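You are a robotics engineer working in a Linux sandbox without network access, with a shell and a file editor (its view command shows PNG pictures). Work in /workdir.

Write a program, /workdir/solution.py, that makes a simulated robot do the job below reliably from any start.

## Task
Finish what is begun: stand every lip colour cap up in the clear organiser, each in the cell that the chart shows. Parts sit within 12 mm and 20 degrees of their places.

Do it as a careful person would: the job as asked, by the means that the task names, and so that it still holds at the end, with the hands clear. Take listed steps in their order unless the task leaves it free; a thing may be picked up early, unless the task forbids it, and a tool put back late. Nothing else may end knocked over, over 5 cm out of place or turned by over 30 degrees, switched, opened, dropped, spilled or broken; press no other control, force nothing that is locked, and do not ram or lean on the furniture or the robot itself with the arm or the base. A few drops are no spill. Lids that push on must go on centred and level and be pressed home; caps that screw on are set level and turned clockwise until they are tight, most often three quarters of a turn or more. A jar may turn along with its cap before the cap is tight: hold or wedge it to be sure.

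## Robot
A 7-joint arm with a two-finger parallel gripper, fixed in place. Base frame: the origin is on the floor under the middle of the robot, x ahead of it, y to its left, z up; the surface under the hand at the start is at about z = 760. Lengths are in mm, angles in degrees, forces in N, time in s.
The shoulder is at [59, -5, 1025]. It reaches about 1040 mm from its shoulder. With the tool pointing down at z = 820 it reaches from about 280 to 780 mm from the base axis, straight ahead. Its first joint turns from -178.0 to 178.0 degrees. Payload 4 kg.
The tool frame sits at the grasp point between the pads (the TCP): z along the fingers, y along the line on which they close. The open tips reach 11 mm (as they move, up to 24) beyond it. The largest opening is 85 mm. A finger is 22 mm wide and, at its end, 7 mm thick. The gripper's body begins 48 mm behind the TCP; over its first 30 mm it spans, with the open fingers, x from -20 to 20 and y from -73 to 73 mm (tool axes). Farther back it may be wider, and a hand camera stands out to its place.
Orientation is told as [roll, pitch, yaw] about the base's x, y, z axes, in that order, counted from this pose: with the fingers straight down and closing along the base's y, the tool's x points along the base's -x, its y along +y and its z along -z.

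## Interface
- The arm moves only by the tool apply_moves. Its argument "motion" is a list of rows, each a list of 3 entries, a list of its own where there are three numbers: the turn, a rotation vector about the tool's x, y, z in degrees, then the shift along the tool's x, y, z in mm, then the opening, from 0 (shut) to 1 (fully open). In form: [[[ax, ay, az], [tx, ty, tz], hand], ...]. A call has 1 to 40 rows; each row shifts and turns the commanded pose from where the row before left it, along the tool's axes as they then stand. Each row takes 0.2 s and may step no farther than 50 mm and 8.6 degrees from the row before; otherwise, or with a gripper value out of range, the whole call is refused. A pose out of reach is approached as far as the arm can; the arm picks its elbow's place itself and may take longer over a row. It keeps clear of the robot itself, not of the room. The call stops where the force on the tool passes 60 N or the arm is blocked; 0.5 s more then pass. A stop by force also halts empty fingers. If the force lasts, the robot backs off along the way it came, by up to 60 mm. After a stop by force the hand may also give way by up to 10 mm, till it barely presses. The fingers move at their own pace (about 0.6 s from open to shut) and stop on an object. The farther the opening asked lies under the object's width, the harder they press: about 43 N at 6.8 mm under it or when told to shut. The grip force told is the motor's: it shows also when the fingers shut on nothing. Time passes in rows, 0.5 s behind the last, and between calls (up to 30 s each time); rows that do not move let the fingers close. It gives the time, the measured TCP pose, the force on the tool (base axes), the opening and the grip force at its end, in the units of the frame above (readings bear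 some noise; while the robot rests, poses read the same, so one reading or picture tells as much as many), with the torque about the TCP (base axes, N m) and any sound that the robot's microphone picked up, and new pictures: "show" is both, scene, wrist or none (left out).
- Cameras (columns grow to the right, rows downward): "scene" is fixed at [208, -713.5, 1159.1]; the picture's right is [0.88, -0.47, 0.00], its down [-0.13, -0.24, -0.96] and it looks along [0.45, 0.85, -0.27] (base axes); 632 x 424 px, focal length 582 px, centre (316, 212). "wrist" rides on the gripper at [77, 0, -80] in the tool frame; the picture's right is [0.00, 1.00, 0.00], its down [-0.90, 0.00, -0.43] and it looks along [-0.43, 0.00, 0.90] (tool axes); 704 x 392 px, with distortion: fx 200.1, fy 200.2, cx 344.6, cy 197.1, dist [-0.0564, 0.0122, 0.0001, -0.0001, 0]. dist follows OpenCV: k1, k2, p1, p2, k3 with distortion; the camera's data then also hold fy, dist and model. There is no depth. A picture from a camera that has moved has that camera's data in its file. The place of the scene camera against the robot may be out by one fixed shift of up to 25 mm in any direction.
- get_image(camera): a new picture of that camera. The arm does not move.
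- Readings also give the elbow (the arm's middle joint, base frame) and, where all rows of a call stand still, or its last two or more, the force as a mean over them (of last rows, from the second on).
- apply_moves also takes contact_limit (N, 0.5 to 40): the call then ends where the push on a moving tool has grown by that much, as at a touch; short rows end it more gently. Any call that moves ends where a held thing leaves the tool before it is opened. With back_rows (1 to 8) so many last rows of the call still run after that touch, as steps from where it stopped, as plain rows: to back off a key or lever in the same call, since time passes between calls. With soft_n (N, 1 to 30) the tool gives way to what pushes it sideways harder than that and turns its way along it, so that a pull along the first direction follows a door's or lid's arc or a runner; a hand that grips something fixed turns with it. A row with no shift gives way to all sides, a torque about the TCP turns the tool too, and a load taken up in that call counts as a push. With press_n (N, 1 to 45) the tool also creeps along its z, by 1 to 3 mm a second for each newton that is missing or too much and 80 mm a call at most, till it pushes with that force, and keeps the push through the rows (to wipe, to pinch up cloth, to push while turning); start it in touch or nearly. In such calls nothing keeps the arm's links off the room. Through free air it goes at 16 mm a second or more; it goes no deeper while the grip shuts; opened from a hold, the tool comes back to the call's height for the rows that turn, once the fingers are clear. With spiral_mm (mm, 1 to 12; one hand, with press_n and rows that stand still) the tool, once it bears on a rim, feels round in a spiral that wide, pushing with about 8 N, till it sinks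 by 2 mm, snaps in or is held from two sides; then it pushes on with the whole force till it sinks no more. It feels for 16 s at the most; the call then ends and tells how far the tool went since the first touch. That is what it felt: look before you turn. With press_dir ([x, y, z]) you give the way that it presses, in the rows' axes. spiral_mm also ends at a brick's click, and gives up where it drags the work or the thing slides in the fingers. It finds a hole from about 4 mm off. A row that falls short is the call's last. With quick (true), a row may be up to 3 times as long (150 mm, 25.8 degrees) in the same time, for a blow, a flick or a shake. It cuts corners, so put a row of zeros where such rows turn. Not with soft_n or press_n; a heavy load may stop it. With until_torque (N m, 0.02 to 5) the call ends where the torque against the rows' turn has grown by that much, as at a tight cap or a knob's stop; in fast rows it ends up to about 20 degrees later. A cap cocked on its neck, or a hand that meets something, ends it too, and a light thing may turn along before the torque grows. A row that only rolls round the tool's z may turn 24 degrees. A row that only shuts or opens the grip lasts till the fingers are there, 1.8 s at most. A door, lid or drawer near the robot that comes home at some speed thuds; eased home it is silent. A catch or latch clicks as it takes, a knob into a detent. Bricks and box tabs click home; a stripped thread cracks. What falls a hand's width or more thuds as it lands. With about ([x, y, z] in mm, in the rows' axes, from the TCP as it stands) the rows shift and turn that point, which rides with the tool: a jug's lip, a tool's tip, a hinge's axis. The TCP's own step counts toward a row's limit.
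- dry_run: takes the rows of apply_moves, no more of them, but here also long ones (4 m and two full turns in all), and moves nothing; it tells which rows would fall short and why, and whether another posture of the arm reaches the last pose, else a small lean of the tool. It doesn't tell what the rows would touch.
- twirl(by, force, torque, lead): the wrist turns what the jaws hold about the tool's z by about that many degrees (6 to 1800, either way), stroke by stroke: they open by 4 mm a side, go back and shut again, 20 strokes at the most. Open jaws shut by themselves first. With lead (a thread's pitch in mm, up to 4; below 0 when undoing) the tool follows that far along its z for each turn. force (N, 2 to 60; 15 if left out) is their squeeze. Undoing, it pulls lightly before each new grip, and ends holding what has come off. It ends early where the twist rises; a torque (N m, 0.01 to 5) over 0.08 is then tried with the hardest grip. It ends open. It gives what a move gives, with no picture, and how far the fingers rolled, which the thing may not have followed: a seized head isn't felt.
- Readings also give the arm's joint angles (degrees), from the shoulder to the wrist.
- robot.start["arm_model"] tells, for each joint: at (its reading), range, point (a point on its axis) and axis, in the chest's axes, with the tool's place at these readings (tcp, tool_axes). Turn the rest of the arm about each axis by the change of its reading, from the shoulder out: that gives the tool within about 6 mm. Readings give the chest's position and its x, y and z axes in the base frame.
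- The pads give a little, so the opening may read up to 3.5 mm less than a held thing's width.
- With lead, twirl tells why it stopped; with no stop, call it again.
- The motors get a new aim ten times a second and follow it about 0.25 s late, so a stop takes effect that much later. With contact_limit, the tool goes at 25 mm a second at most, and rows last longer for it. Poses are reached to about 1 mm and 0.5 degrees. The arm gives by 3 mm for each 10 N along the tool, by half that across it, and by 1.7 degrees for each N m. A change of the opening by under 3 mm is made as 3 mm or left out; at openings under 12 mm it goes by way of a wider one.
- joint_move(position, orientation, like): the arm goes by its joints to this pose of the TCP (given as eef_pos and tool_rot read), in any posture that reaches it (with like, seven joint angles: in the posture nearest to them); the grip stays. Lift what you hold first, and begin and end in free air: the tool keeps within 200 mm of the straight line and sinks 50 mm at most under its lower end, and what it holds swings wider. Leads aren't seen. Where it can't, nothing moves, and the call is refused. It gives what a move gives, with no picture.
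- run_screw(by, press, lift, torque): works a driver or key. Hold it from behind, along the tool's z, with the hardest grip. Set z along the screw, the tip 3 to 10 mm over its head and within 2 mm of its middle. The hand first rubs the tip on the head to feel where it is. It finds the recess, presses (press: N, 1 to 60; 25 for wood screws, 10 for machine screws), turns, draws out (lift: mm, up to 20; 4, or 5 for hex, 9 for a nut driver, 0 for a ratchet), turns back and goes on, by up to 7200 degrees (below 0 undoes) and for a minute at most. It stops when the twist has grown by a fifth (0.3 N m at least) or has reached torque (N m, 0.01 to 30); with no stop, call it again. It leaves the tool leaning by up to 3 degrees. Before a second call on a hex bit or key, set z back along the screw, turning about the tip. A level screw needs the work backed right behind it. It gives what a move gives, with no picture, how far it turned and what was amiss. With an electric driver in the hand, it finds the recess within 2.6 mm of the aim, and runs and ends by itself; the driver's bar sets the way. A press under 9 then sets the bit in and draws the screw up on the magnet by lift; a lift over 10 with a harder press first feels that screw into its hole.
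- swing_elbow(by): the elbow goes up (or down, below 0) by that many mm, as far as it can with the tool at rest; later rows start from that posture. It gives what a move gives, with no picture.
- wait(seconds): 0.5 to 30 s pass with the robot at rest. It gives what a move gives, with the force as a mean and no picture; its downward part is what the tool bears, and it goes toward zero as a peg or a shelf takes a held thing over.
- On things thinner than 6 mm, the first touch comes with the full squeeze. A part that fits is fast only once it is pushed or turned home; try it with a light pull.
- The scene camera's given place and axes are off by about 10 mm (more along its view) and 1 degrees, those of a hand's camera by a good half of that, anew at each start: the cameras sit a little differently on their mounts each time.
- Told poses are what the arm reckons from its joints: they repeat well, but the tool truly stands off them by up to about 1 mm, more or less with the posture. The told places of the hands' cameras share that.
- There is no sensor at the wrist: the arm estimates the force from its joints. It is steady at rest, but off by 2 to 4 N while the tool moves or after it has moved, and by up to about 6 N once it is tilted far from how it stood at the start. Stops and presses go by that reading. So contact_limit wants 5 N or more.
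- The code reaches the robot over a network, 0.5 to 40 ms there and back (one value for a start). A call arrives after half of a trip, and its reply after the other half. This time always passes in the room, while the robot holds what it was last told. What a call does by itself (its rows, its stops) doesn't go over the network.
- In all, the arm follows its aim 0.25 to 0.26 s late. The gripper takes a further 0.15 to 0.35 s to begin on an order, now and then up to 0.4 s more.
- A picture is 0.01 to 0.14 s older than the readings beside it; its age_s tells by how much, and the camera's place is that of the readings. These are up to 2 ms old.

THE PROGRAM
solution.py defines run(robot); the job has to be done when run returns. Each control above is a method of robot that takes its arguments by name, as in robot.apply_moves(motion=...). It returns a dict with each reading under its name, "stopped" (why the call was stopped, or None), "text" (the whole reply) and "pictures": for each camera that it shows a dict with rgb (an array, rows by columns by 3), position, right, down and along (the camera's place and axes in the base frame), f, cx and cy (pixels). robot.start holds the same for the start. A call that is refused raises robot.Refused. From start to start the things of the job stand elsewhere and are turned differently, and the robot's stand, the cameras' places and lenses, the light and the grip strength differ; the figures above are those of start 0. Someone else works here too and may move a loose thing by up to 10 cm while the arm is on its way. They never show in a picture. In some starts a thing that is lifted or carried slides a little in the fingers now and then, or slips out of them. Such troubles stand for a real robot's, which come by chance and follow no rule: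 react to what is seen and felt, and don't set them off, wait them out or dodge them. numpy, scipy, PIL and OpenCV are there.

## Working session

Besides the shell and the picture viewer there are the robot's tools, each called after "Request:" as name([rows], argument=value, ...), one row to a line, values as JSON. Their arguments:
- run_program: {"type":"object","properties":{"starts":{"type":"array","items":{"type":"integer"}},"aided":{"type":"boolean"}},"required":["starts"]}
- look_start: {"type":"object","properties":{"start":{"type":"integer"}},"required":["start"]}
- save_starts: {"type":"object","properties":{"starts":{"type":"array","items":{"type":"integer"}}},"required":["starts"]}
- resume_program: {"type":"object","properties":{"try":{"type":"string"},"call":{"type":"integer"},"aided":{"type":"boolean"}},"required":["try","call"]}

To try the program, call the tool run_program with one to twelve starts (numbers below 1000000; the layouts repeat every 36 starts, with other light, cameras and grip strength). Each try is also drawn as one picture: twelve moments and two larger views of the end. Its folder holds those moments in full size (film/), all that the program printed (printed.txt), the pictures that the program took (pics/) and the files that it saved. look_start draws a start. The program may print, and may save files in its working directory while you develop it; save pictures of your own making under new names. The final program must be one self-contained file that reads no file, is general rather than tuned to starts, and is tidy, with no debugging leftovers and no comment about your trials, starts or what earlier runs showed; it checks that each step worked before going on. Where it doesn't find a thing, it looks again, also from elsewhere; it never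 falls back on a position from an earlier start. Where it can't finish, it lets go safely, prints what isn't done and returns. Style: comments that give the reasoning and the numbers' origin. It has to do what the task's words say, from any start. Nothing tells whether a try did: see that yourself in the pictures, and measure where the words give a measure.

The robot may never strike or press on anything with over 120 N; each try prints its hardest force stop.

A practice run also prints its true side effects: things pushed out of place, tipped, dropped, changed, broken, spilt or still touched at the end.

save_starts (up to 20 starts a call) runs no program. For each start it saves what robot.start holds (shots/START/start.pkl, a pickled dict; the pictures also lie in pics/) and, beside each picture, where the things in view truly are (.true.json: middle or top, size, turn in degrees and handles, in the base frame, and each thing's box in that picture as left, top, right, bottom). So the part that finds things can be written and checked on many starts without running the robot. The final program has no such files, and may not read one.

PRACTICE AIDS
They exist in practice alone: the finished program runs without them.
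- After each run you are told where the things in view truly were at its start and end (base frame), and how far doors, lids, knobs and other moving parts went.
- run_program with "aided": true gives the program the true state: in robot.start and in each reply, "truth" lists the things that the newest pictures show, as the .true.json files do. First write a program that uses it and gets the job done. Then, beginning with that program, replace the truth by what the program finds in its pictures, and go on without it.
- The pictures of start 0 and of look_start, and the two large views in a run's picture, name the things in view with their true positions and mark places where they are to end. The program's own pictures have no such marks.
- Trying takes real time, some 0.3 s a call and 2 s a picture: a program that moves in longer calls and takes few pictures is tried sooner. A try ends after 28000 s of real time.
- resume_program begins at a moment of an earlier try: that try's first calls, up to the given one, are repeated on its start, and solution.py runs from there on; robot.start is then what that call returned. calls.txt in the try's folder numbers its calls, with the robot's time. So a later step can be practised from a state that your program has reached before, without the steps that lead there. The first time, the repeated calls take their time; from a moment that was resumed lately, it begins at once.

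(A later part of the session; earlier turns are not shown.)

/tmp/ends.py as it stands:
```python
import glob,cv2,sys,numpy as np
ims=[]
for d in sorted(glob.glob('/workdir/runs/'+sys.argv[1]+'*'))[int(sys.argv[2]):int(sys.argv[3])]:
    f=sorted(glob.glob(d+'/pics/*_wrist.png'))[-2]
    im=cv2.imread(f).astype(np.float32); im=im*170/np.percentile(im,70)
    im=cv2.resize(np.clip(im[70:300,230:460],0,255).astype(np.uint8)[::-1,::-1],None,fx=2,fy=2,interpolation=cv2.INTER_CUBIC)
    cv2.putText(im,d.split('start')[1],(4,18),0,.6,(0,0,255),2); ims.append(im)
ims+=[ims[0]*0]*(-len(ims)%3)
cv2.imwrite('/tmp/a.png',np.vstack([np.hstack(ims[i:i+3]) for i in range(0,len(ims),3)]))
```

View /tmp/a1.png

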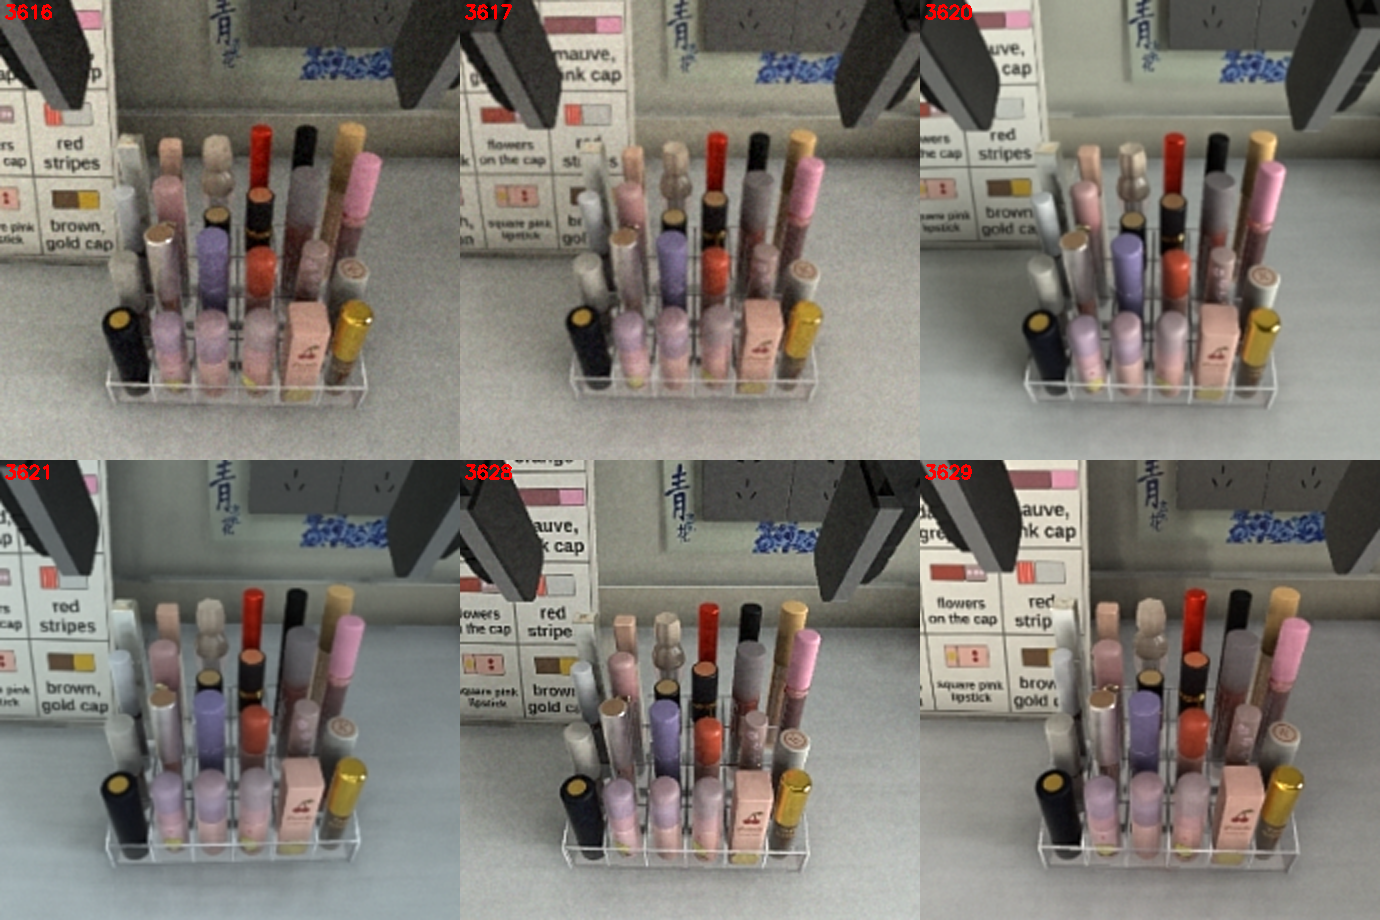

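View /tmp/a2.png

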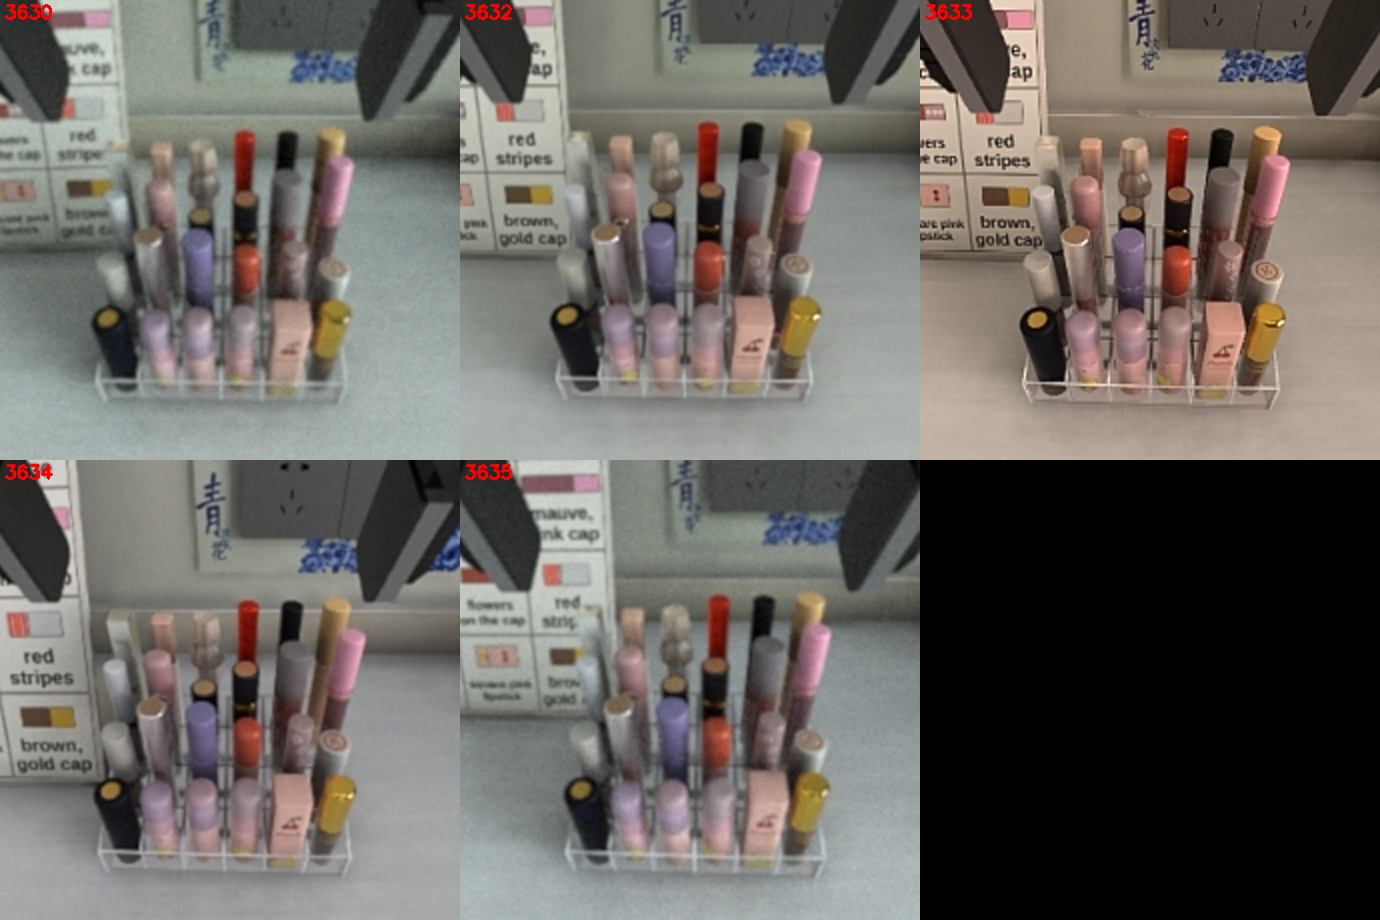

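Request:
run_program(starts=[720000,720004,720007,720010,720013,720019,720022,720024,720026,720027,720031])

```text
start 720000: the program ran to its end; ended at 1750 s after 720 calls; force stops 0; side effects: none; picture: runs/033_start720000/film.png
truly, at the start (base frame, mm): clear lipstick organiser middle [527.0, 24.0, 791.0], turned -90.0 degrees; black lipstick middle [618.0, 35.0, 770.0], turned -166.0 degrees; pale pink lemon-print lip gloss middle [661.0, -41.0, 769.0], turned 76.0 degrees; lilac-cap lip gloss middle [669.0, -167.0, 769.0], turned 22.0 degrees; peach lemon-print lip gloss middle [849.0, -190.0, 769.0], turned -119.0 degrees; square pink lipstick middle [771.0, -102.0, 771.0], turned -122.0 degrees; gold-cap lip gloss middle [811.0, -258.0, 768.0], turned -80.0 degrees; crusted cream lip oil middle [733.0, 181.0, 768.0], turned 81.0 degrees; silver-cap lip gloss middle [688.0, -118.0, 768.0], turned 24.0 degrees; purple lip cream middle [584.0, -141.0, 768.0], turned -45.0 degrees; coral and pink lip tint middle [670.0, 15.0, 768.0], turned -161.0 degrees; flower-cap lip gloss middle [656.0, 1.0, 767.0], turned 15.0 degrees; red-striped lip tint middle [681.0, -146.0, 769.0], turned 24.0 degrees; crusted white lip tint middle [737.0, 162.0, 766.0], turned 82.0 degrees; clear pink lip gloss middle [783.0, -44.0, 768.0], turned -103.0 degrees; short pink black-cap lip gloss middle [722.0, 124.0, 768.0], turned 83.0 degrees
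truly, at the end (base frame, mm): clear lipstick organiser middle [527.0, 24.0, 791.0], turned -90.0 degrees; black lipstick middle [490.0, 86.0, 776.0], turned -107.0 degrees; pale pink lemon-print lip gloss middle [489.0, 62.0, 786.0], turned -91.0 degrees; lilac-cap lip gloss middle [490.0, 37.0, 788.0], turned -93.0 degrees; peach lemon-print lip gloss middle [489.0, 13.0, 788.0], turned -109.0 degrees; square pink lipstick middle [490.0, -15.0, 776.0], turned -91.0 degrees; gold-cap lip gloss middle [490.0, -38.0, 789.0], turned -90.0 degrees; crusted cream lip oil middle [514.0, 87.0, 796.0], turned -112.0 degrees; silver-cap lip gloss middle [514.0, 62.0, 803.0], turned -81.0 degrees; purple lip cream middle [514.0, 38.0, 808.0], turned -120.0 degrees; coral and pink lip tint middle [514.0, 12.0, 807.0], turned -169.0 degrees; flower-cap lip gloss middle [514.0, -17.0, 804.0], turned -60.0 degrees; red-striped lip tint middle [515.0, -38.0, 789.0], turned -78.0 degrees; crusted white lip tint middle [540.0, 87.0, 813.0], turned -91.0 degrees; clear pink lip gloss middle [540.0, 63.0, 823.0], turned -63.0 degrees; short pink black-cap lip gloss middle [540.0, 37.0, 806.0], turned -142.0 degrees
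Looking again: long, black cap was hemmed in.
Looking again: red stripes was hemmed in.
Looking again: red stripes was hemmed in.
All lip colours stand in their cells.

start 720004: the program ran to its end; ended at 2500 s after 1045 calls; force stops 0; side effects: none; picture: runs/033_start720004/film.png
truly, at the start (base frame, mm): clear lipstick organiser middle [479.0, -86.0, 791.0], turned -93.0 degrees; black lipstick middle [545.0, 66.0, 770.0], turned -175.0 degrees; pale pink lemon-print lip gloss middle [700.0, 7.0, 769.0], turned 54.0 degrees; lilac-cap lip gloss middle [619.0, -167.0, 769.0], turned 23.0 degrees; peach lemon-print lip gloss middle [661.0, -231.0, 769.0], turned -92.0 degrees; square pink lipstick middle [785.0, -83.0, 771.0], turned -114.0 degrees; gold-cap lip gloss middle [776.0, -246.0, 768.0], turned -90.0 degrees; crusted cream lip oil middle [683.0, 181.0, 768.0], turned 81.0 degrees; silver-cap lip gloss middle [696.0, -73.0, 768.0], turned 2.0 degrees; purple lip cream middle [581.0, -123.0, 768.0], turned -13.0 degrees; coral and pink lip tint middle [620.0, 15.0, 768.0], turned -161.0 degrees; flower-cap lip gloss middle [606.0, 2.0, 767.0], turned 16.0 degrees; red-striped lip tint middle [631.0, -145.0, 769.0], turned 24.0 degrees; crusted white lip tint middle [687.0, 162.0, 766.0], turned 82.0 degrees; clear pink lip gloss middle [709.0, -144.0, 768.0], turned -96.0 degrees; short pink black-cap lip gloss middle [672.0, 125.0, 768.0], turned 83.0 degrees
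truly, at the end (base frame, mm): clear lipstick organiser middle [479.0, -86.0, 791.0], turned -93.0 degrees; black lipstick middle [445.0, -20.0, 776.0], turned -114.0 degrees; pale pink lemon-print lip gloss middle [443.0, -47.0, 786.0], turned -93.0 degrees; lilac-cap lip gloss middle [444.0, -71.0, 788.0], turned -94.0 degrees; peach lemon-print lip gloss middle [441.0, -96.0, 788.0], turned -123.0 degrees; square pink lipstick middle [440.0, -122.0, 776.0], turned -93.0 degrees; gold-cap lip gloss middle [439.0, -145.0, 789.0], turned -93.0 degrees; crusted cream lip oil middle [469.0, -23.0, 796.0], turned 156.0 degrees; silver-cap lip gloss middle [468.0, -47.0, 803.0], turned -95.0 degrees; purple lip cream middle [468.0, -72.0, 808.0], turned -134.0 degrees; coral and pink lip tint middle [467.0, -98.0, 807.0], turned -93.0 degrees; flower-cap lip gloss middle [466.0, -126.0, 804.0], turned -110.0 degrees; crusted white lip tint middle [496.0, -24.0, 813.0], turned 172.0 degrees; clear pink lip gloss middle [493.0, -49.0, 823.0], turned -91.0 degrees; short pink black-cap lip gloss middle [493.0, -74.0, 806.0], turned -82.0 degrees; long red black-cap lip gloss middle [489.0, -97.0, 813.0], turned -124.0 degrees
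Looking again: short, black cap was hemmed in.
Looking again: the arm finds no way.
Looking again: the arm finds no way.
Looking again: the arm finds no way.
Looking again: the arm finds no way.
Looking again: the arm finds no way.
Looking again: the arm finds no way.
Looking again: the arm finds no way.
Looking again: the arm finds no way.
Looking again: the arm finds no way.
Looking again: the arm finds no way.
Looking again: the arm finds no way.
Looking again: the arm finds no way.
All lip colours stand in their cells.

start 720007: the program ran to its end; ended at 1701 s after 675 calls; force stops 0; side effects: none; picture: runs/033_start720007/film.png
truly, at the start (base frame, mm): clear lipstick organiser middle [735.0, -92.0, 791.0], turned -90.0 degrees; black lipstick middle [519.0, -53.0, 770.0], turned -170.0 degrees; pale pink lemon-print lip gloss middle [611.0, -91.0, 769.0], turned 76.0 degrees; lilac-cap lip gloss middle [619.0, -217.0, 769.0], turned 22.0 degrees; peach lemon-print lip gloss middle [698.0, -241.0, 769.0], turned -97.0 degrees; square pink lipstick middle [589.0, -283.0, 771.0], turned -103.0 degrees; gold-cap lip gloss middle [801.0, -273.0, 768.0], turned -91.0 degrees; crusted cream lip oil middle [689.0, 132.0, 768.0], turned 80.0 degrees; silver-cap lip gloss middle [638.0, -168.0, 768.0], turned 24.0 degrees; purple lip cream middle [547.0, -190.0, 768.0], turned 0.0 degrees; coral and pink lip tint middle [620.0, -35.0, 768.0], turned -161.0 degrees; flower-cap lip gloss middle [606.0, -49.0, 767.0], turned 15.0 degrees; red-striped lip tint middle [631.0, -196.0, 769.0], turned 24.0 degrees; crusted white lip tint middle [687.0, 112.0, 766.0], turned 82.0 degrees; clear pink lip gloss middle [709.0, -194.0, 768.0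], turned -96.0 degrees; short pink black-cap lip gloss middle [672.0, 74.0, 768.0], turned 83.0 degrees
truly, at the end (base frame, mm): clear lipstick organiser middle [735.0, -92.0, 791.0], turned -90.0 degrees; black lipstick middle [698.0, -31.0, 776.0], turned -109.0 degrees; pale pink lemon-print lip gloss middle [697.0, -55.0, 786.0], turned -94.0 degrees; lilac-cap lip gloss middle [698.0, -81.0, 788.0], turned -90.0 degrees; peach lemon-print lip gloss middle [698.0, -105.0, 788.0], turned -101.0 degrees; square pink lipstick middle [698.0, -130.0, 776.0], turned -90.0 degrees; gold-cap lip gloss middle [698.0, -155.0, 789.0], turned -91.0 degrees; silver-cap lip gloss middle [722.0, -53.0, 803.0], turned -34.0 degrees; purple lip cream middle [724.0, -79.0, 808.0], turned -130.0 degrees; red-striped lip tint middle [722.0, -155.0, 789.0], turned -116.0 degrees; clear pink lip gloss middle [747.0, -55.0, 823.0], turned -93.0 degrees; long red black-cap lip gloss middle [747.0, -106.0, 813.0], turned 35.0 degrees; frosted-cap lip tint middle [747.0, -128.0, 824.0], turned -8.0 degrees; pink-cap lip gloss middle [748.0, -157.0, 825.0], turned -86.0 degrees; square beige lip gloss middle [772.0, -54.0, 831.0], turned -90.0 degrees; tulip-top lip gloss middle [772.0, -80.0, 831.0], turned -90.0 degrees
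Looking again: short, black cap was hemmed in.
Looking again: short, black cap was hemmed in.
Looking again: long, black cap was hemmed in.
Looking again: slim white, crusted was hemmed in.
All lip colours stand in their cells.

start 720010: the program ran to its end; ended at 1591 s after 655 calls; force stops 0; side effects: none; picture: runs/033_start720010/film.png
truly, at the start (base frame, mm): clear lipstick organiser middle [697.0, -36.0, 791.0], turned -91.0 degrees; black lipstick middle [542.0, 48.0, 770.0], turned -171.0 degrees; pale pink lemon-print lip gloss middle [611.0, -41.0, 769.0], turned 76.0 degrees; lilac-cap lip gloss middle [604.0, -202.0, 769.0], turned -3.0 degrees; peach lemon-print lip gloss middle [698.0, -191.0, 769.0], turned -97.0 degrees; square pink lipstick middle [663.0, -239.0, 771.0], turned -81.0 degrees; gold-cap lip gloss middle [801.0, -222.0, 768.0], turned -115.0 degrees; crusted cream lip oil middle [683.0, 181.0, 768.0], turned 81.0 degrees; silver-cap lip gloss middle [638.0, -118.0, 768.0], turned 24.0 degrees; purple lip cream middle [535.0, -99.0, 768.0], turned 8.0 degrees; coral and pink lip tint middle [620.0, 15.0, 768.0], turned -161.0 degrees; flower-cap lip gloss middle [606.0, 1.0, 767.0], turned 15.0 degrees; red-striped lip tint middle [631.0, -146.0, 769.0], turned 24.0 degrees; crusted white lip tint middle [687.0, 162.0, 766.0], turned 82.0 degrees; clear pink lip gloss middle [709.0, -144.0, 768.0], turned -96.0 degrees; short pink black-cap lip gloss middle [672.0, 124.0, 768.0], turned 83.0 degrees
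truly, at the end (base frame, mm): clear lipstick organiser middle [697.0, -36.0, 791.0], turned -91.0 degrees; black lipstick middle [662.0, 27.0, 776.0], turned -113.0 degrees; pale pink lemon-print lip gloss middle [661.0, 1.0, 786.0], turned -91.0 degrees; lilac-cap lip gloss middle [659.0, -23.0, 788.0], turned -91.0 degrees; peach lemon-print lip gloss middle [660.0, -48.0, 788.0], turned -109.0 degrees; square pink lipstick middle [659.0, -74.0, 776.0], turned -91.0 degrees; gold-cap lip gloss middle [658.0, -98.0, 789.0], turned -91.0 degrees; silver-cap lip gloss middle [687.0, 3.0, 803.0], turned -72.0 degrees; purple lip cream middle [685.0, -26.0, 808.0], turned -131.0 degrees; coral and pink lip tint middle [684.0, -49.0, 807.0], turned -129.0 degrees; red-striped lip tint middle [684.0, -99.0, 789.0], turned -85.0 degrees; clear pink lip gloss middle [711.0, 1.0, 823.0], turned -101.0 degrees; long red black-cap lip gloss middle [709.0, -49.0, 813.0], turned 31.0 degrees; frosted-cap lip tint middle [708.0, -73.0, 824.0], turned -82.0 degrees; pink-cap lip gloss middle [709.0, -102.0, 825.0], turned -95.0 degrees; square silver lip gloss middle [736.0, 25.0, 829.0], turned -91.0 degrees
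Looking again: long, black cap was hemmed in.
Looking again: short, black cap was hemmed in.
Looking again: long, black cap was hemmed in.
All lip colours stand in their cells.

start 720013: the program ran to its end; ended at 1577 s after 670 calls; force stops 0; side effects: none; picture: runs/033_start720013/film.png
truly, at the start (base frame, mm): clear lipstick organiser middle [478.0, 102.0, 791.0], turned -94.0 degrees; black lipstick middle [568.0, 135.0, 770.0], turned -166.0 degrees; pale pink lemon-print lip gloss middle [611.0, 59.0, 769.0], turned 76.0 degrees; lilac-cap lip gloss middle [619.0, -67.0, 769.0], turned 23.0 degrees; peach lemon-print lip gloss middle [787.0, -50.0, 769.0], turned -97.0 degrees; square pink lipstick middle [671.0, -107.0, 771.0], turned -98.0 degrees; gold-cap lip gloss middle [759.0, -145.0, 768.0], turned -80.0 degrees; crusted cream lip oil middle [683.0, 281.0, 768.0], turned 81.0 degrees; silver-cap lip gloss middle [638.0, -17.0, 768.0], turned 24.0 degrees; purple lip cream middle [578.0, -55.0, 768.0], turned -14.0 degrees; coral and pink lip tint middle [620.0, 115.0, 768.0], turned -161.0 degrees; flower-cap lip gloss middle [606.0, 102.0, 767.0], turned 16.0 degrees; red-striped lip tint middle [631.0, -45.0, 769.0], turned 23.0 degrees; crusted white lip tint middle [687.0, 262.0, 766.0], turned 82.0 degrees; clear pink lip gloss middle [758.0, -6.0, 768.0], turned -85.0 degrees; short pink black-cap lip gloss middle [672.0, 225.0, 768.0], turned 83.0 degrees
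truly, at the end (base frame, mm): clear lipstick organiser middle [478.0, 102.0, 791.0], turned -94.0 degrees; black lipstick middle [446.0, 168.0, 776.0], turned -119.0 degrees; pale pink lemon-print lip gloss middle [443.0, 141.0, 786.0], turned -127.0 degrees; lilac-cap lip gloss middle [441.0, 117.0, 788.0], turned -94.0 degrees; peach lemon-print lip gloss middle [439.0, 92.0, 788.0], turned -104.0 degrees; gold-cap lip gloss middle [436.0, 43.0, 789.0], turned -94.0 degrees; crusted cream lip oil middle [469.0, 166.0, 796.0], turned 158.0 degrees; silver-cap lip gloss middle [469.0, 143.0, 803.0], turned -44.0 degrees; purple lip cream middle [467.0, 115.0, 808.0], turned -135.0 degrees; coral and pink lip tint middle [464.0, 90.0, 807.0], turned 176.0 degrees; flower-cap lip gloss middle [463.0, 63.0, 804.0], turned -94.0 degrees; red-striped lip tint middle [461.0, 40.0, 789.0], turned -95.0 degrees; crusted white lip tint middle [495.0, 163.0, 813.0], turned -66.0 degrees; clear pink lip gloss middle [494.0, 140.0, 823.0], turned -93.0 degrees; short pink black-cap lip gloss middle [493.0, 113.0, 806.0], turned -131.0 degrees; long red black-cap lip gloss middle [489.0, 90.0, 813.0], turned -94.0 degrees
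Looking again: long, black cap was hemmed in.
Looking again: the arm finds no way.
Looking again: red stripes was hemmed in.
All lip colours stand in their cells.

start 720019: the program ran to its end; ended at 1525 s after 623 calls; force stops 0; side effects: none; picture: runs/033_start720019/film.png
truly, at the start (base frame, mm): clear lipstick organiser middle [697.0, -36.0, 791.0], turned -91.0 degrees; black lipstick middle [542.0, 67.0, 770.0], turned 175.0 degrees; pale pink lemon-print lip gloss middle [611.0, -41.0, 769.0], turned 76.0 degrees; lilac-cap lip gloss middle [613.0, -166.0, 769.0], turned 32.0 degrees; peach lemon-print lip gloss middle [699.0, -190.0, 769.0], turned -97.0 degrees; square pink lipstick middle [671.0, -207.0, 771.0], turned -98.0 degrees; gold-cap lip gloss middle [715.0, -260.0, 768.0], turned -85.0 degrees; crusted cream lip oil middle [683.0, 181.0, 768.0], turned 81.0 degrees; silver-cap lip gloss middle [638.0, -118.0, 768.0], turned 24.0 degrees; purple lip cream middle [531.0, -109.0, 768.0], turned -7.0 degrees; coral and pink lip tint middle [620.0, 15.0, 768.0], turned -161.0 degrees; flower-cap lip gloss middle [606.0, 2.0, 767.0], turned 16.0 degrees; red-striped lip tint middle [631.0, -145.0, 769.0], turned 24.0 degrees; crusted white lip tint middle [687.0, 162.0, 766.0], turned 82.0 degrees; clear pink lip gloss middle [712.0, -139.0, 768.0], turned -93.0 degrees; short pink black-cap lip gloss middle [672.0, 125.0, 768.0], turned 83.0 degrees
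truly, at the end (base frame, mm): clear lipstick organiser middle [698.0, -35.0, 791.0], turned -91.0 degrees; black lipstick middle [662.0, 28.0, 776.0], turned -113.0 degrees; pale pink lemon-print lip gloss middle [662.0, 3.0, 786.0], turned -96.0 degrees; lilac-cap lip gloss middle [661.0, -23.0, 788.0], turned -115.0 degrees; peach lemon-print lip gloss middle [661.0, -46.0, 788.0], turned -111.0 degrees; square pink lipstick middle [661.0, -73.0, 776.0], turned -91.0 degrees; gold-cap lip gloss middle [661.0, -98.0, 789.0], turned -81.0 degrees; crusted cream lip oil middle [687.0, 28.0, 796.0], turned 156.0 degrees; silver-cap lip gloss middle [687.0, 5.0, 803.0], turned -97.0 degrees; purple lip cream middle [687.0, -23.0, 808.0], turned -133.0 degrees; coral and pink lip tint middle [686.0, -47.0, 807.0], turned -73.0 degrees; crusted white lip tint middle [712.0, 26.0, 813.0], turned -58.0 degrees; clear pink lip gloss middle [712.0, 2.0, 823.0], turned -101.0 degrees; pink-cap lip gloss middle [709.0, -100.0, 825.0], turned -90.0 degrees; square silver lip gloss middle [736.0, 27.0, 829.0], turned -91.0 degrees; square beige lip gloss middle [735.0, 2.0, 831.0], turned -92.0 degrees
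Looking again: short, black cap was hemmed in.
Looking again: long, black cap was hemmed in.
All lip colours stand in their cells.

start 720022: the program ran to its end; ended at 2045 s after 812 calls; force stops 0; side effects: none; picture: runs/033_start720022/film.png
truly, at the start (base frame, mm): clear lipstick organiser middle [697.0, -86.0, 791.0], turned -91.0 degrees; black lipstick middle [504.0, -78.0, 770.0], turned -152.0 degrees; pale pink lemon-print lip gloss middle [611.0, -91.0, 769.0], turned 76.0 degrees; lilac-cap lip gloss middle [619.0, -217.0, 769.0], turned 22.0 degrees; peach lemon-print lip gloss middle [698.0, -241.0, 769.0], turned -97.0 degrees; square pink lipstick middle [671.0, -257.0, 771.0], turned -98.0 degrees; gold-cap lip gloss middle [693.0, -310.0, 768.0], turned -91.0 degrees; crusted cream lip oil middle [683.0, 131.0, 768.0], turned 81.0 degrees; silver-cap lip gloss middle [638.0, -168.0, 768.0], turned 24.0 degrees; purple lip cream middle [557.0, -217.0, 768.0], turned -34.0 degrees; coral and pink lip tint middle [620.0, -35.0, 768.0], turned -161.0 degrees; flower-cap lip gloss middle [606.0, -49.0, 767.0], turned 15.0 degrees; red-striped lip tint middle [631.0, -196.0, 769.0], turned 24.0 degrees; crusted white lip tint middle [687.0, 112.0, 766.0], turned 82.0 degrees; clear pink lip gloss middle [709.0, -194.0, 768.0], turned -96.0 degrees; short pink black-cap lip gloss middle [672.0, 74.0, 768.0], turned 83.0 degrees
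truly, at the end (base frame, mm): clear lipstick organiser middle [697.0, -86.0, 791.0], turned -91.0 degrees; black lipstick middle [661.0, -24.0, 776.0], turned -108.0 degrees; pale pink lemon-print lip gloss middle [660.0, -48.0, 786.0], turned -94.0 degrees; lilac-cap lip gloss middle [660.0, -73.0, 788.0], turned -162.0 degrees; peach lemon-print lip gloss middle [660.0, -98.0, 788.0], turned -111.0 degrees; square pink lipstick middle [660.0, -123.0, 776.0], turned -1.0 degrees; gold-cap lip gloss middle [659.0, -148.0, 789.0], turned 60.0 degrees; crusted cream lip oil middle [686.0, -23.0, 796.0], turned 111.0 degrees; silver-cap lip gloss middle [686.0, -46.0, 803.0], turned 140.0 degrees; purple lip cream middle [685.0, -74.0, 808.0], turned 159.0 degrees; crusted white lip tint middle [710.0, -23.0, 813.0], turned -92.0 degrees; clear pink lip gloss middle [711.0, -49.0, 823.0], turned -75.0 degrees; frosted-cap lip tint middle [709.0, -124.0, 824.0], turned -90.0 degrees; pink-cap lip gloss middle [708.0, -150.0, 825.0], turned -97.0 degrees; square silver lip gloss middle [736.0, -25.0, 829.0], turned -91.0 degrees; square beige lip gloss middle [736.0, -49.0, 831.0], turned 89.0 degrees
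Looking again: square beige slipped out of the fingers.
Looking again: long, black cap was hemmed in.
Looking again: long, black cap slipped out of the fingers.
Looking again: long, all pink slipped out of the fingers.
Looking again: red, silver cap slipped out of the fingers.
Looking again: flowers on the cap slipped out of the fingers.
Looking again: square pink lipstick slipped out of the fingers.
Looking again: brown, gold cap slipped out of the fingers.
Looking again: brown, gold cap is not in sight.
All lip colours stand in their cells.

start 720024: the program ran to its end; ended at 1444 s after 589 calls; force stops 0; side effects: none; picture: runs/033_start720024/film.png
truly, at the start (base frame, mm): clear lipstick organiser middle [708.0, -32.0, 791.0], turned -90.0 degrees; black lipstick middle [518.0, 11.0, 770.0], turned -160.0 degrees; pale pink lemon-print lip gloss middle [611.0, -41.0, 769.0], turned 76.0 degrees; lilac-cap lip gloss middle [619.0, -167.0, 769.0], turned 22.0 degrees; peach lemon-print lip gloss middle [698.0, -191.0, 769.0], turned -97.0 degrees; square pink lipstick middle [670.0, -219.0, 771.0], turned -120.0 degrees; gold-cap lip gloss middle [770.0, -240.0, 768.0], turned -100.0 degrees; crusted cream lip oil middle [683.0, 181.0, 768.0], turned 81.0 degrees; silver-cap lip gloss middle [638.0, -118.0, 768.0], turned 24.0 degrees; purple lip cream middle [566.0, -182.0, 768.0], turned -9.0 degrees; coral and pink lip tint middle [620.0, 15.0, 768.0], turned -161.0 degrees; flower-cap lip gloss middle [606.0, 1.0, 767.0], turned 15.0 degrees; red-striped lip tint middle [631.0, -146.0, 769.0], turned 24.0 degrees; crusted white lip tint middle [687.0, 162.0, 766.0], turned 82.0 degrees; clear pink lip gloss middle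 [709.0, -144.0, 768.0], turned -96.0 degrees; short pink black-cap lip gloss middle [672.0, 124.0, 768.0], turned 83.0 degrees
truly, at the end (base frame, mm): clear lipstick organiser middle [708.0, -32.0, 791.0], turned -90.0 degrees; black lipstick middle [671.0, 31.0, 776.0], turned -112.0 degrees; pale pink lemon-print lip gloss middle [672.0, 5.0, 786.0], turned -94.0 degrees; lilac-cap lip gloss middle [670.0, -20.0, 788.0], turned -91.0 degrees; peach lemon-print lip gloss middle [671.0, -44.0, 788.0], turned -110.0 degrees; square pink lipstick middle [671.0, -71.0, 776.0], turned -91.0 degrees; gold-cap lip gloss middle [671.0, -93.0, 789.0], turned -90.0 degrees; silver-cap lip gloss middle [697.0, 8.0, 803.0], turned -81.0 degrees; purple lip cream middle [698.0, -19.0, 808.0], turned -130.0 degrees; coral and pink lip tint middle [697.0, -45.0, 807.0], turned -70.0 degrees; flower-cap lip gloss middle [695.0, -72.0, 804.0], turned -91.0 degrees; red-striped lip tint middle [695.0, -95.0, 789.0], turned -76.0 degrees; clear pink lip gloss middle [721.0, 5.0, 823.0], turned -89.0 degrees; long red black-cap lip gloss middle [720.0, -43.0, 813.0], turned -80.0 degrees; frosted-cap lip tint middle [720.0, -68.0, 824.0], turned -98.0 degrees; pink-cap lip gloss middle [721.0, -95.0, 825.0], turned -81.0 degrees
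Looking again: long, black cap was hemmed in.
All lip colours stand in their cells.

start 720026: the program ran to its end; ended at 1390 s after 587 calls; force stops 0; side effects: none; picture: runs/033_start720026/film.png
truly, at the start (base frame, mm): clear lipstick organiser middle [741.0, 13.0, 791.0], turned -89.0 degrees; black lipstick middle [547.0, 87.0, 770.0], turned -152.0 degrees; pale pink lemon-print lip gloss middle [611.0, 9.0, 769.0], turned 76.0 degrees; lilac-cap lip gloss middle [619.0, -117.0, 769.0], turned 22.0 degrees; peach lemon-print lip gloss middle [698.0, -141.0, 769.0], turned -97.0 degrees; square pink lipstick middle [719.0, -182.0, 771.0], turned -102.0 degrees; gold-cap lip gloss middle [594.0, -192.0, 768.0], turned -92.0 degrees; crusted cream lip oil middle [683.0, 231.0, 768.0], turned 81.0 degrees; silver-cap lip gloss middle [638.0, -68.0, 768.0], turned 24.0 degrees; purple lip cream middle [545.0, -74.0, 768.0], turned -13.0 degrees; coral and pink lip tint middle [620.0, 65.0, 768.0], turned -161.0 degrees; flower-cap lip gloss middle [606.0, 51.0, 767.0], turned 15.0 degrees; red-striped lip tint middle [631.0, -96.0, 769.0], turned 24.0 degrees; crusted white lip tint middle [687.0, 212.0, 766.0], turned 82.0 degrees; clear pink lip gloss middle [709.0, -94.0, 768.0], turned -96.0 degrees; short pink black-cap lip gloss middle [672.0, 174.0, 768.0], turned 83.0 degrees
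truly, at the end (base frame, mm): clear lipstick organiser middle [741.0, 13.0, 791.0], turned -89.0 degrees; black lipstick middle [702.0, 75.0, 776.0], turned -110.0 degrees; pale pink lemon-print lip gloss middle [703.0, 50.0, 786.0], turned -89.0 degrees; lilac-cap lip gloss middle [705.0, 23.0, 788.0], turned -66.0 degrees; peach lemon-print lip gloss middle [705.0, 0.0, 788.0], turned -119.0 degrees; square pink lipstick middle [704.0, -26.0, 776.0], turned -88.0 degrees; gold-cap lip gloss middle [706.0, -50.0, 789.0], turned 92.0 degrees; crusted cream lip oil middle [727.0, 75.0, 796.0], turned 155.0 degrees; silver-cap lip gloss middle [728.0, 53.0, 803.0], turned -37.0 degrees; purple lip cream middle [729.0, 26.0, 808.0], turned -130.0 degrees; coral and pink lip tint middle [728.0, 2.0, 807.0], turned -98.0 degrees; crusted white lip tint middle [753.0, 75.0, 813.0], turned 51.0 degrees; clear pink lip gloss middle [753.0, 52.0, 823.0], turned -89.0 degrees; frosted-cap lip tint middle [754.0, -23.0, 824.0], turned -90.0 degrees; pink-cap lip gloss middle [755.0, -49.0, 825.0], turned -87.0 degrees; square silver lip gloss middle [777.0, 76.0, 829.0], turned -89.0 degrees
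Looking again: long, black cap was hemmed in.
Looking again: square pink lipstick slipped out of the fingers.
All lip colours stand in their cells.

start 720027: the program ran to its end; ended at 1563 s after 643 calls; force stops 0; side effects: none; picture: runs/033_start720027/film.png
truly, at the start (base frame, mm): clear lipstick organiser middle [697.0, -36.0, 791.0], turned -91.0 degrees; black lipstick middle [510.0, -5.0, 770.0], turned -152.0 degrees; pale pink lemon-print lip gloss middle [611.0, -41.0, 769.0], turned 76.0 degrees; lilac-cap lip gloss middle [619.0, -167.0, 769.0], turned 22.0 degrees; peach lemon-print lip gloss middle [768.0, -209.0, 769.0], turned -110.0 degrees; square pink lipstick middle [671.0, -207.0, 771.0], turned -98.0 degrees; gold-cap lip gloss middle [724.0, -261.0, 768.0], turned -91.0 degrees; crusted cream lip oil middle [683.0, 181.0, 768.0], turned 81.0 degrees; silver-cap lip gloss middle [638.0, -118.0, 768.0], turned 24.0 degrees; purple lip cream middle [577.0, -183.0, 768.0], turned 1.0 degrees; coral and pink lip tint middle [620.0, 15.0, 768.0], turned -161.0 degrees; flower-cap lip gloss middle [606.0, 1.0, 767.0], turned 15.0 degrees; red-striped lip tint middle [631.0, -146.0, 769.0], turned 24.0 degrees; crusted white lip tint middle [687.0, 162.0, 766.0], turned 82.0 degrees; clear pink lip gloss middle [709.0, -144.0, 768.0], turned -96.0 degrees; short pink black-cap lip gloss middle [672.0, 124.0, 768.0], turned 83.0 degrees
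truly, at the end (base frame, mm): clear lipstick organiser middle [697.0, -36.0, 791.0], turned -91.0 degrees; black lipstick middle [660.0, 26.0, 776.0], turned -109.0 degrees; pale pink lemon-print lip gloss middle [660.0, 1.0, 786.0], turned -94.0 degrees; lilac-cap lip gloss middle [660.0, -23.0, 788.0], turned -94.0 degrees; peach lemon-print lip gloss middle [660.0, -47.0, 788.0], turned -120.0 degrees; square pink lipstick middle [659.0, -74.0, 776.0], turned -91.0 degrees; gold-cap lip gloss middle [658.0, -97.0, 789.0], turned -92.0 degrees; silver-cap lip gloss middle [685.0, 4.0, 803.0], turned -89.0 degrees; purple lip cream middle [686.0, -25.0, 808.0], turned -131.0 degrees; coral and pink lip tint middle [684.0, -49.0, 807.0], turned -111.0 degrees; red-striped lip tint middle [683.0, -99.0, 789.0], turned -109.0 degrees; crusted white lip tint middle [712.0, 26.0, 813.0], turned -133.0 degrees; frosted-cap lip tint middle [707.0, -74.0, 824.0], turned -102.0 degrees; pink-cap lip gloss middle [708.0, -98.0, 825.0], turned -93.0 degrees; square silver lip gloss middle [736.0, 25.0, 829.0], turned -91.0 degrees; square beige lip gloss middle [736.0, -1.0, 831.0], turned -91.0 degrees
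Looking again: long, black cap was hemmed in.
Looking again: long, black cap was hemmed in.
All lip colours stand in their cells.

start 720031: the program ran to its end; ended at 1570 s after 636 calls; force stops 0; side effects: none; picture: runs/033_start720031/film.png
truly, at the start (base frame, mm): clear lipstick organiser middle [729.0, -38.0, 791.0], turned -92.0 degrees; black lipstick middle [542.0, 50.0, 770.0], turned 180.0 degrees; pale pink lemon-print lip gloss middle [611.0, -41.0, 769.0], turned 76.0 degrees; lilac-cap lip gloss middle [619.0, -167.0, 769.0], turned 23.0 degrees; peach lemon-print lip gloss middle [699.0, -190.0, 769.0], turned -97.0 degrees; square pink lipstick middle [686.0, -259.0, 771.0], turned -90.0 degrees; gold-cap lip gloss middle [797.0, -227.0, 768.0], turned -92.0 degrees; crusted cream lip oil middle [683.0, 181.0, 768.0], turned 81.0 degrees; silver-cap lip gloss middle [638.0, -118.0, 768.0], turned 24.0 degrees; purple lip cream middle [570.0, -177.0, 768.0], turned 2.0 degrees; coral and pink lip tint middle [620.0, 15.0, 768.0], turned -161.0 degrees; flower-cap lip gloss middle [606.0, 2.0, 767.0], turned 16.0 degrees; red-striped lip tint middle [631.0, -145.0, 769.0], turned 24.0 degrees; crusted white lip tint middle [687.0, 162.0, 766.0], turned 82.0 degrees; clear pink lip gloss middle [709.0, -144.0, 768.0], turned -96.0 degrees; short pink black-cap lip gloss middle [672.0, 125.0, 768.0], turned 83.0 degrees
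truly, at the end (base frame, mm): clear lipstick organiser middle [729.0, -38.0, 791.0], turned -92.0 degrees; black lipstick middle [694.0, 26.0, 776.0], turned -111.0 degrees; pale pink lemon-print lip gloss middle [692.0, 1.0, 786.0], turned -91.0 degrees; lilac-cap lip gloss middle [692.0, -25.0, 788.0], turned -93.0 degrees; peach lemon-print lip gloss middle [691.0, -49.0, 788.0], turned -112.0 degrees; square pink lipstick middle [690.0, -76.0, 776.0], turned -93.0 degrees; gold-cap lip gloss middle [690.0, -101.0, 789.0], turned -91.0 degrees; crusted cream lip oil middle [718.0, 25.0, 796.0], turned -103.0 degrees; purple lip cream middle [717.0, -26.0, 808.0], turned -131.0 degrees; coral and pink lip tint middle [716.0, -50.0, 807.0], turned -124.0 degrees; crusted white lip tint middle [744.0, 25.0, 813.0], turned -57.0 degrees; clear pink lip gloss middle [743.0, -2.0, 823.0], turned -92.0 degrees; long red black-cap lip gloss middle [741.0, -49.0, 813.0], turned 52.0 degrees; frosted-cap lip tint middle [738.0, -74.0, 824.0], turned 38.0 degrees; square silver lip gloss middle [768.0, 24.0, 829.0], turned -92.0 degrees; square beige lip gloss middle [767.0, -1.0, 831.0], turned -91.0 degrees
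Looking again: short, black cap was hemmed in.
Looking again: long, black cap was hemmed in.
Looking again: long, black cap was hemmed in.
All lip colours stand in their cells.
```

```bash
cd /workdir; python /tmp/ends.py 033 0 6; cp /tmp/a.png /tmp/a1.png; python /tmp/ends.py 033 6 12; cp /tmp/a.png /tmp/a2.png; cat src/i_ways.py; ls runs/033_start720004; head -5 runs/033_start720004/calls.txt | cut -c1-300
```

```text
# ---------------------------------------------------------------- finding a way

RISES, PULLS = (0, 25, 50, 85, 120, 160, 200, 250), (0, 30, -40, 70, 130)       # up, and toward the robot


class Route:
    """Ways to a target: straight slides up from the things, a swing by the joints, and straight slides down.
    They are as low as is safe, so that a tube that slips out does not fall far."""

    def __init__(self, scene, arm, opening, held, target):
        self.scene, self.arm, self.target = scene, arm, target
        fingers = np.concatenate(finger_parts(round(opening)))[::3]
        self.body = np.concatenate([fingers, HAND_BODY] + ([held.surface()] if held else []))
        # A held tube may turn between the pads, by some 50 degrees, and must still pass the organiser.
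        pads = (tip_reach(opening) - 8) * UP
        levers = held.surface()[::3] - pads if held else np.zeros((0, 3))
        self.drooped = pads + np.concatenate(levers @ turn("y", [-50, -25, 25, 50]))
        # Room from the filled cells, the furniture and the table. A swing's path is known to about 10 mm, and two
        # lying tubes, one on the other, are 38 mm high.
        self.wanted, self.least = np.array([26, 14, 50 if held else 65]), np.array([12, 2, 38])

    def room(self, poses, droop=True):
        points = np.concatenate([pose.to_base(self.body) for pose in poses])
        close = np.concatenate([points[self.scene.from_organiser(points) < 130],
                                *(pose.to_base(self.drooped) for pose in poses if droop)])
        return np.array([self.scene.from_cells(close).min(initial=30), self.scene.from_furniture(points).min(),
                         points[:, 2].min() - TABLE])

    def penalty(self, room):
        """What too little room in a swing is worth, in mm of detour."""
        return np.maximum(self.wanted - room, 0) @ [30, 9, 15] if (room >= self.least).all() else math.inf

    def swing_room(self, first, last):
        path = np.linspace(first, last, 3 + int(abs(last - first).max() / 2.5))
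        return self.room([self.arm.forward(joints)[0] for joints in path])

    def swing_stops(self, first, last):
        """The postures between these two that make the swing safe: none, or one with the shoulder and the elbow
        raised. None if there is no such swing."""
        raised = [(first + last) / 2 - [0, shoulder, 0, elbow, 0, 0, 0]
                  for shoulder, elbow in sorted(itertools.product((0, 15, 30), (0, 20, 40, 60)), key=sum)[1:]]
        for stops in [[]] + [[via] for via in raised if via[3] > 22]:       # the elbow must not go straight
            path = [first, *stops, last]
            if all(self.penalty(self.swing_room(a, b)) < math.inf for a, b in zip(path, path[1:])):
                return stops
        return None

    def can_slide(self, start, end):
        """Slides are true to 1 mm, so they may pass closer. Nothing overhangs, so upright ones are always free."""
        if math.dist(start.at[:2], end.at[:2]) < 0.1 and start.near(end, math.inf, 0.1):
            return True
        return (self.room(start.steps_to(end, 8, 3), droop=False) >= [4, min(3, self.room([start])[1] - 1), 25]).all()

    def exits(self, pose):
        """(length, room at the end, poses) of the slides from this pose to places that a swing may start from."""
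        ways, inward = [(0, [pose])], -level(bearing(pose.at))
        for rise, pull in list(itertools.product(RISES, PULLS))[1:]:
            if stop := self.arm.within_reach(pose.moved(rise * UP + pull * inward)):
                by = sorted(ways[1:], key=lambda way: math.dist(way[1][-1].at, stop.at))[:2]
                if way := next((way for _, way in ways[:1] + by if self.can_slide(way[-1], stop)), None):
                    leans = not stop.near(pose, math.inf, 1)
                    ways.append((rise + 0.6 * abs(pull) + 10 * len(way) + 40 * leans, way + [stop]))
        return [(length, room, way) for length, way in ways if ((room := self.room(way[-1:])) >= self.least).all()]

    def arrivals(self):
        return self.exits(self.target)

    def plan(self, here, joints):
        """(poses up, the swing's last joint angles, poses down from there) of the best way; None if there is none."""
        pairs = [(self.penalty(np.minimum(up[1], down[1])), up[0] + down[0], up[2], down[2])
                 for up, down in itertools.product(self.exits(here), self.arrivals)]
        best, best_cost, postures = None, math.inf, {id(here): joints}
        for least_penalty, detour, up, down in sorted(pairs, key=lambda pair: pair[0] + pair[1]):
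            if least_penalty + detour >= best_cost:
                break
            if id(up[-1]) not in postures:
                postures[id(up[-1])] = self.arm.follow(joints, up[-1])
            first = postures[id(up[-1])]
            if last := self.arm.posture(down[-1], first):
                cost = self.penalty(self.swing_room(first, last[0])) + detour
                if cost < best_cost:
                    best, best_cost = (up[1:], last[0], down[::-1]), cost
        return best
calls.txt
film
film.png
pics
printed.txt
solution.py
1 8.9 s joint_move
2 10.0 s apply_moves
3 11.7 s apply_moves
4 13.6 s apply_moves
5 15.3 s apply_moves
```

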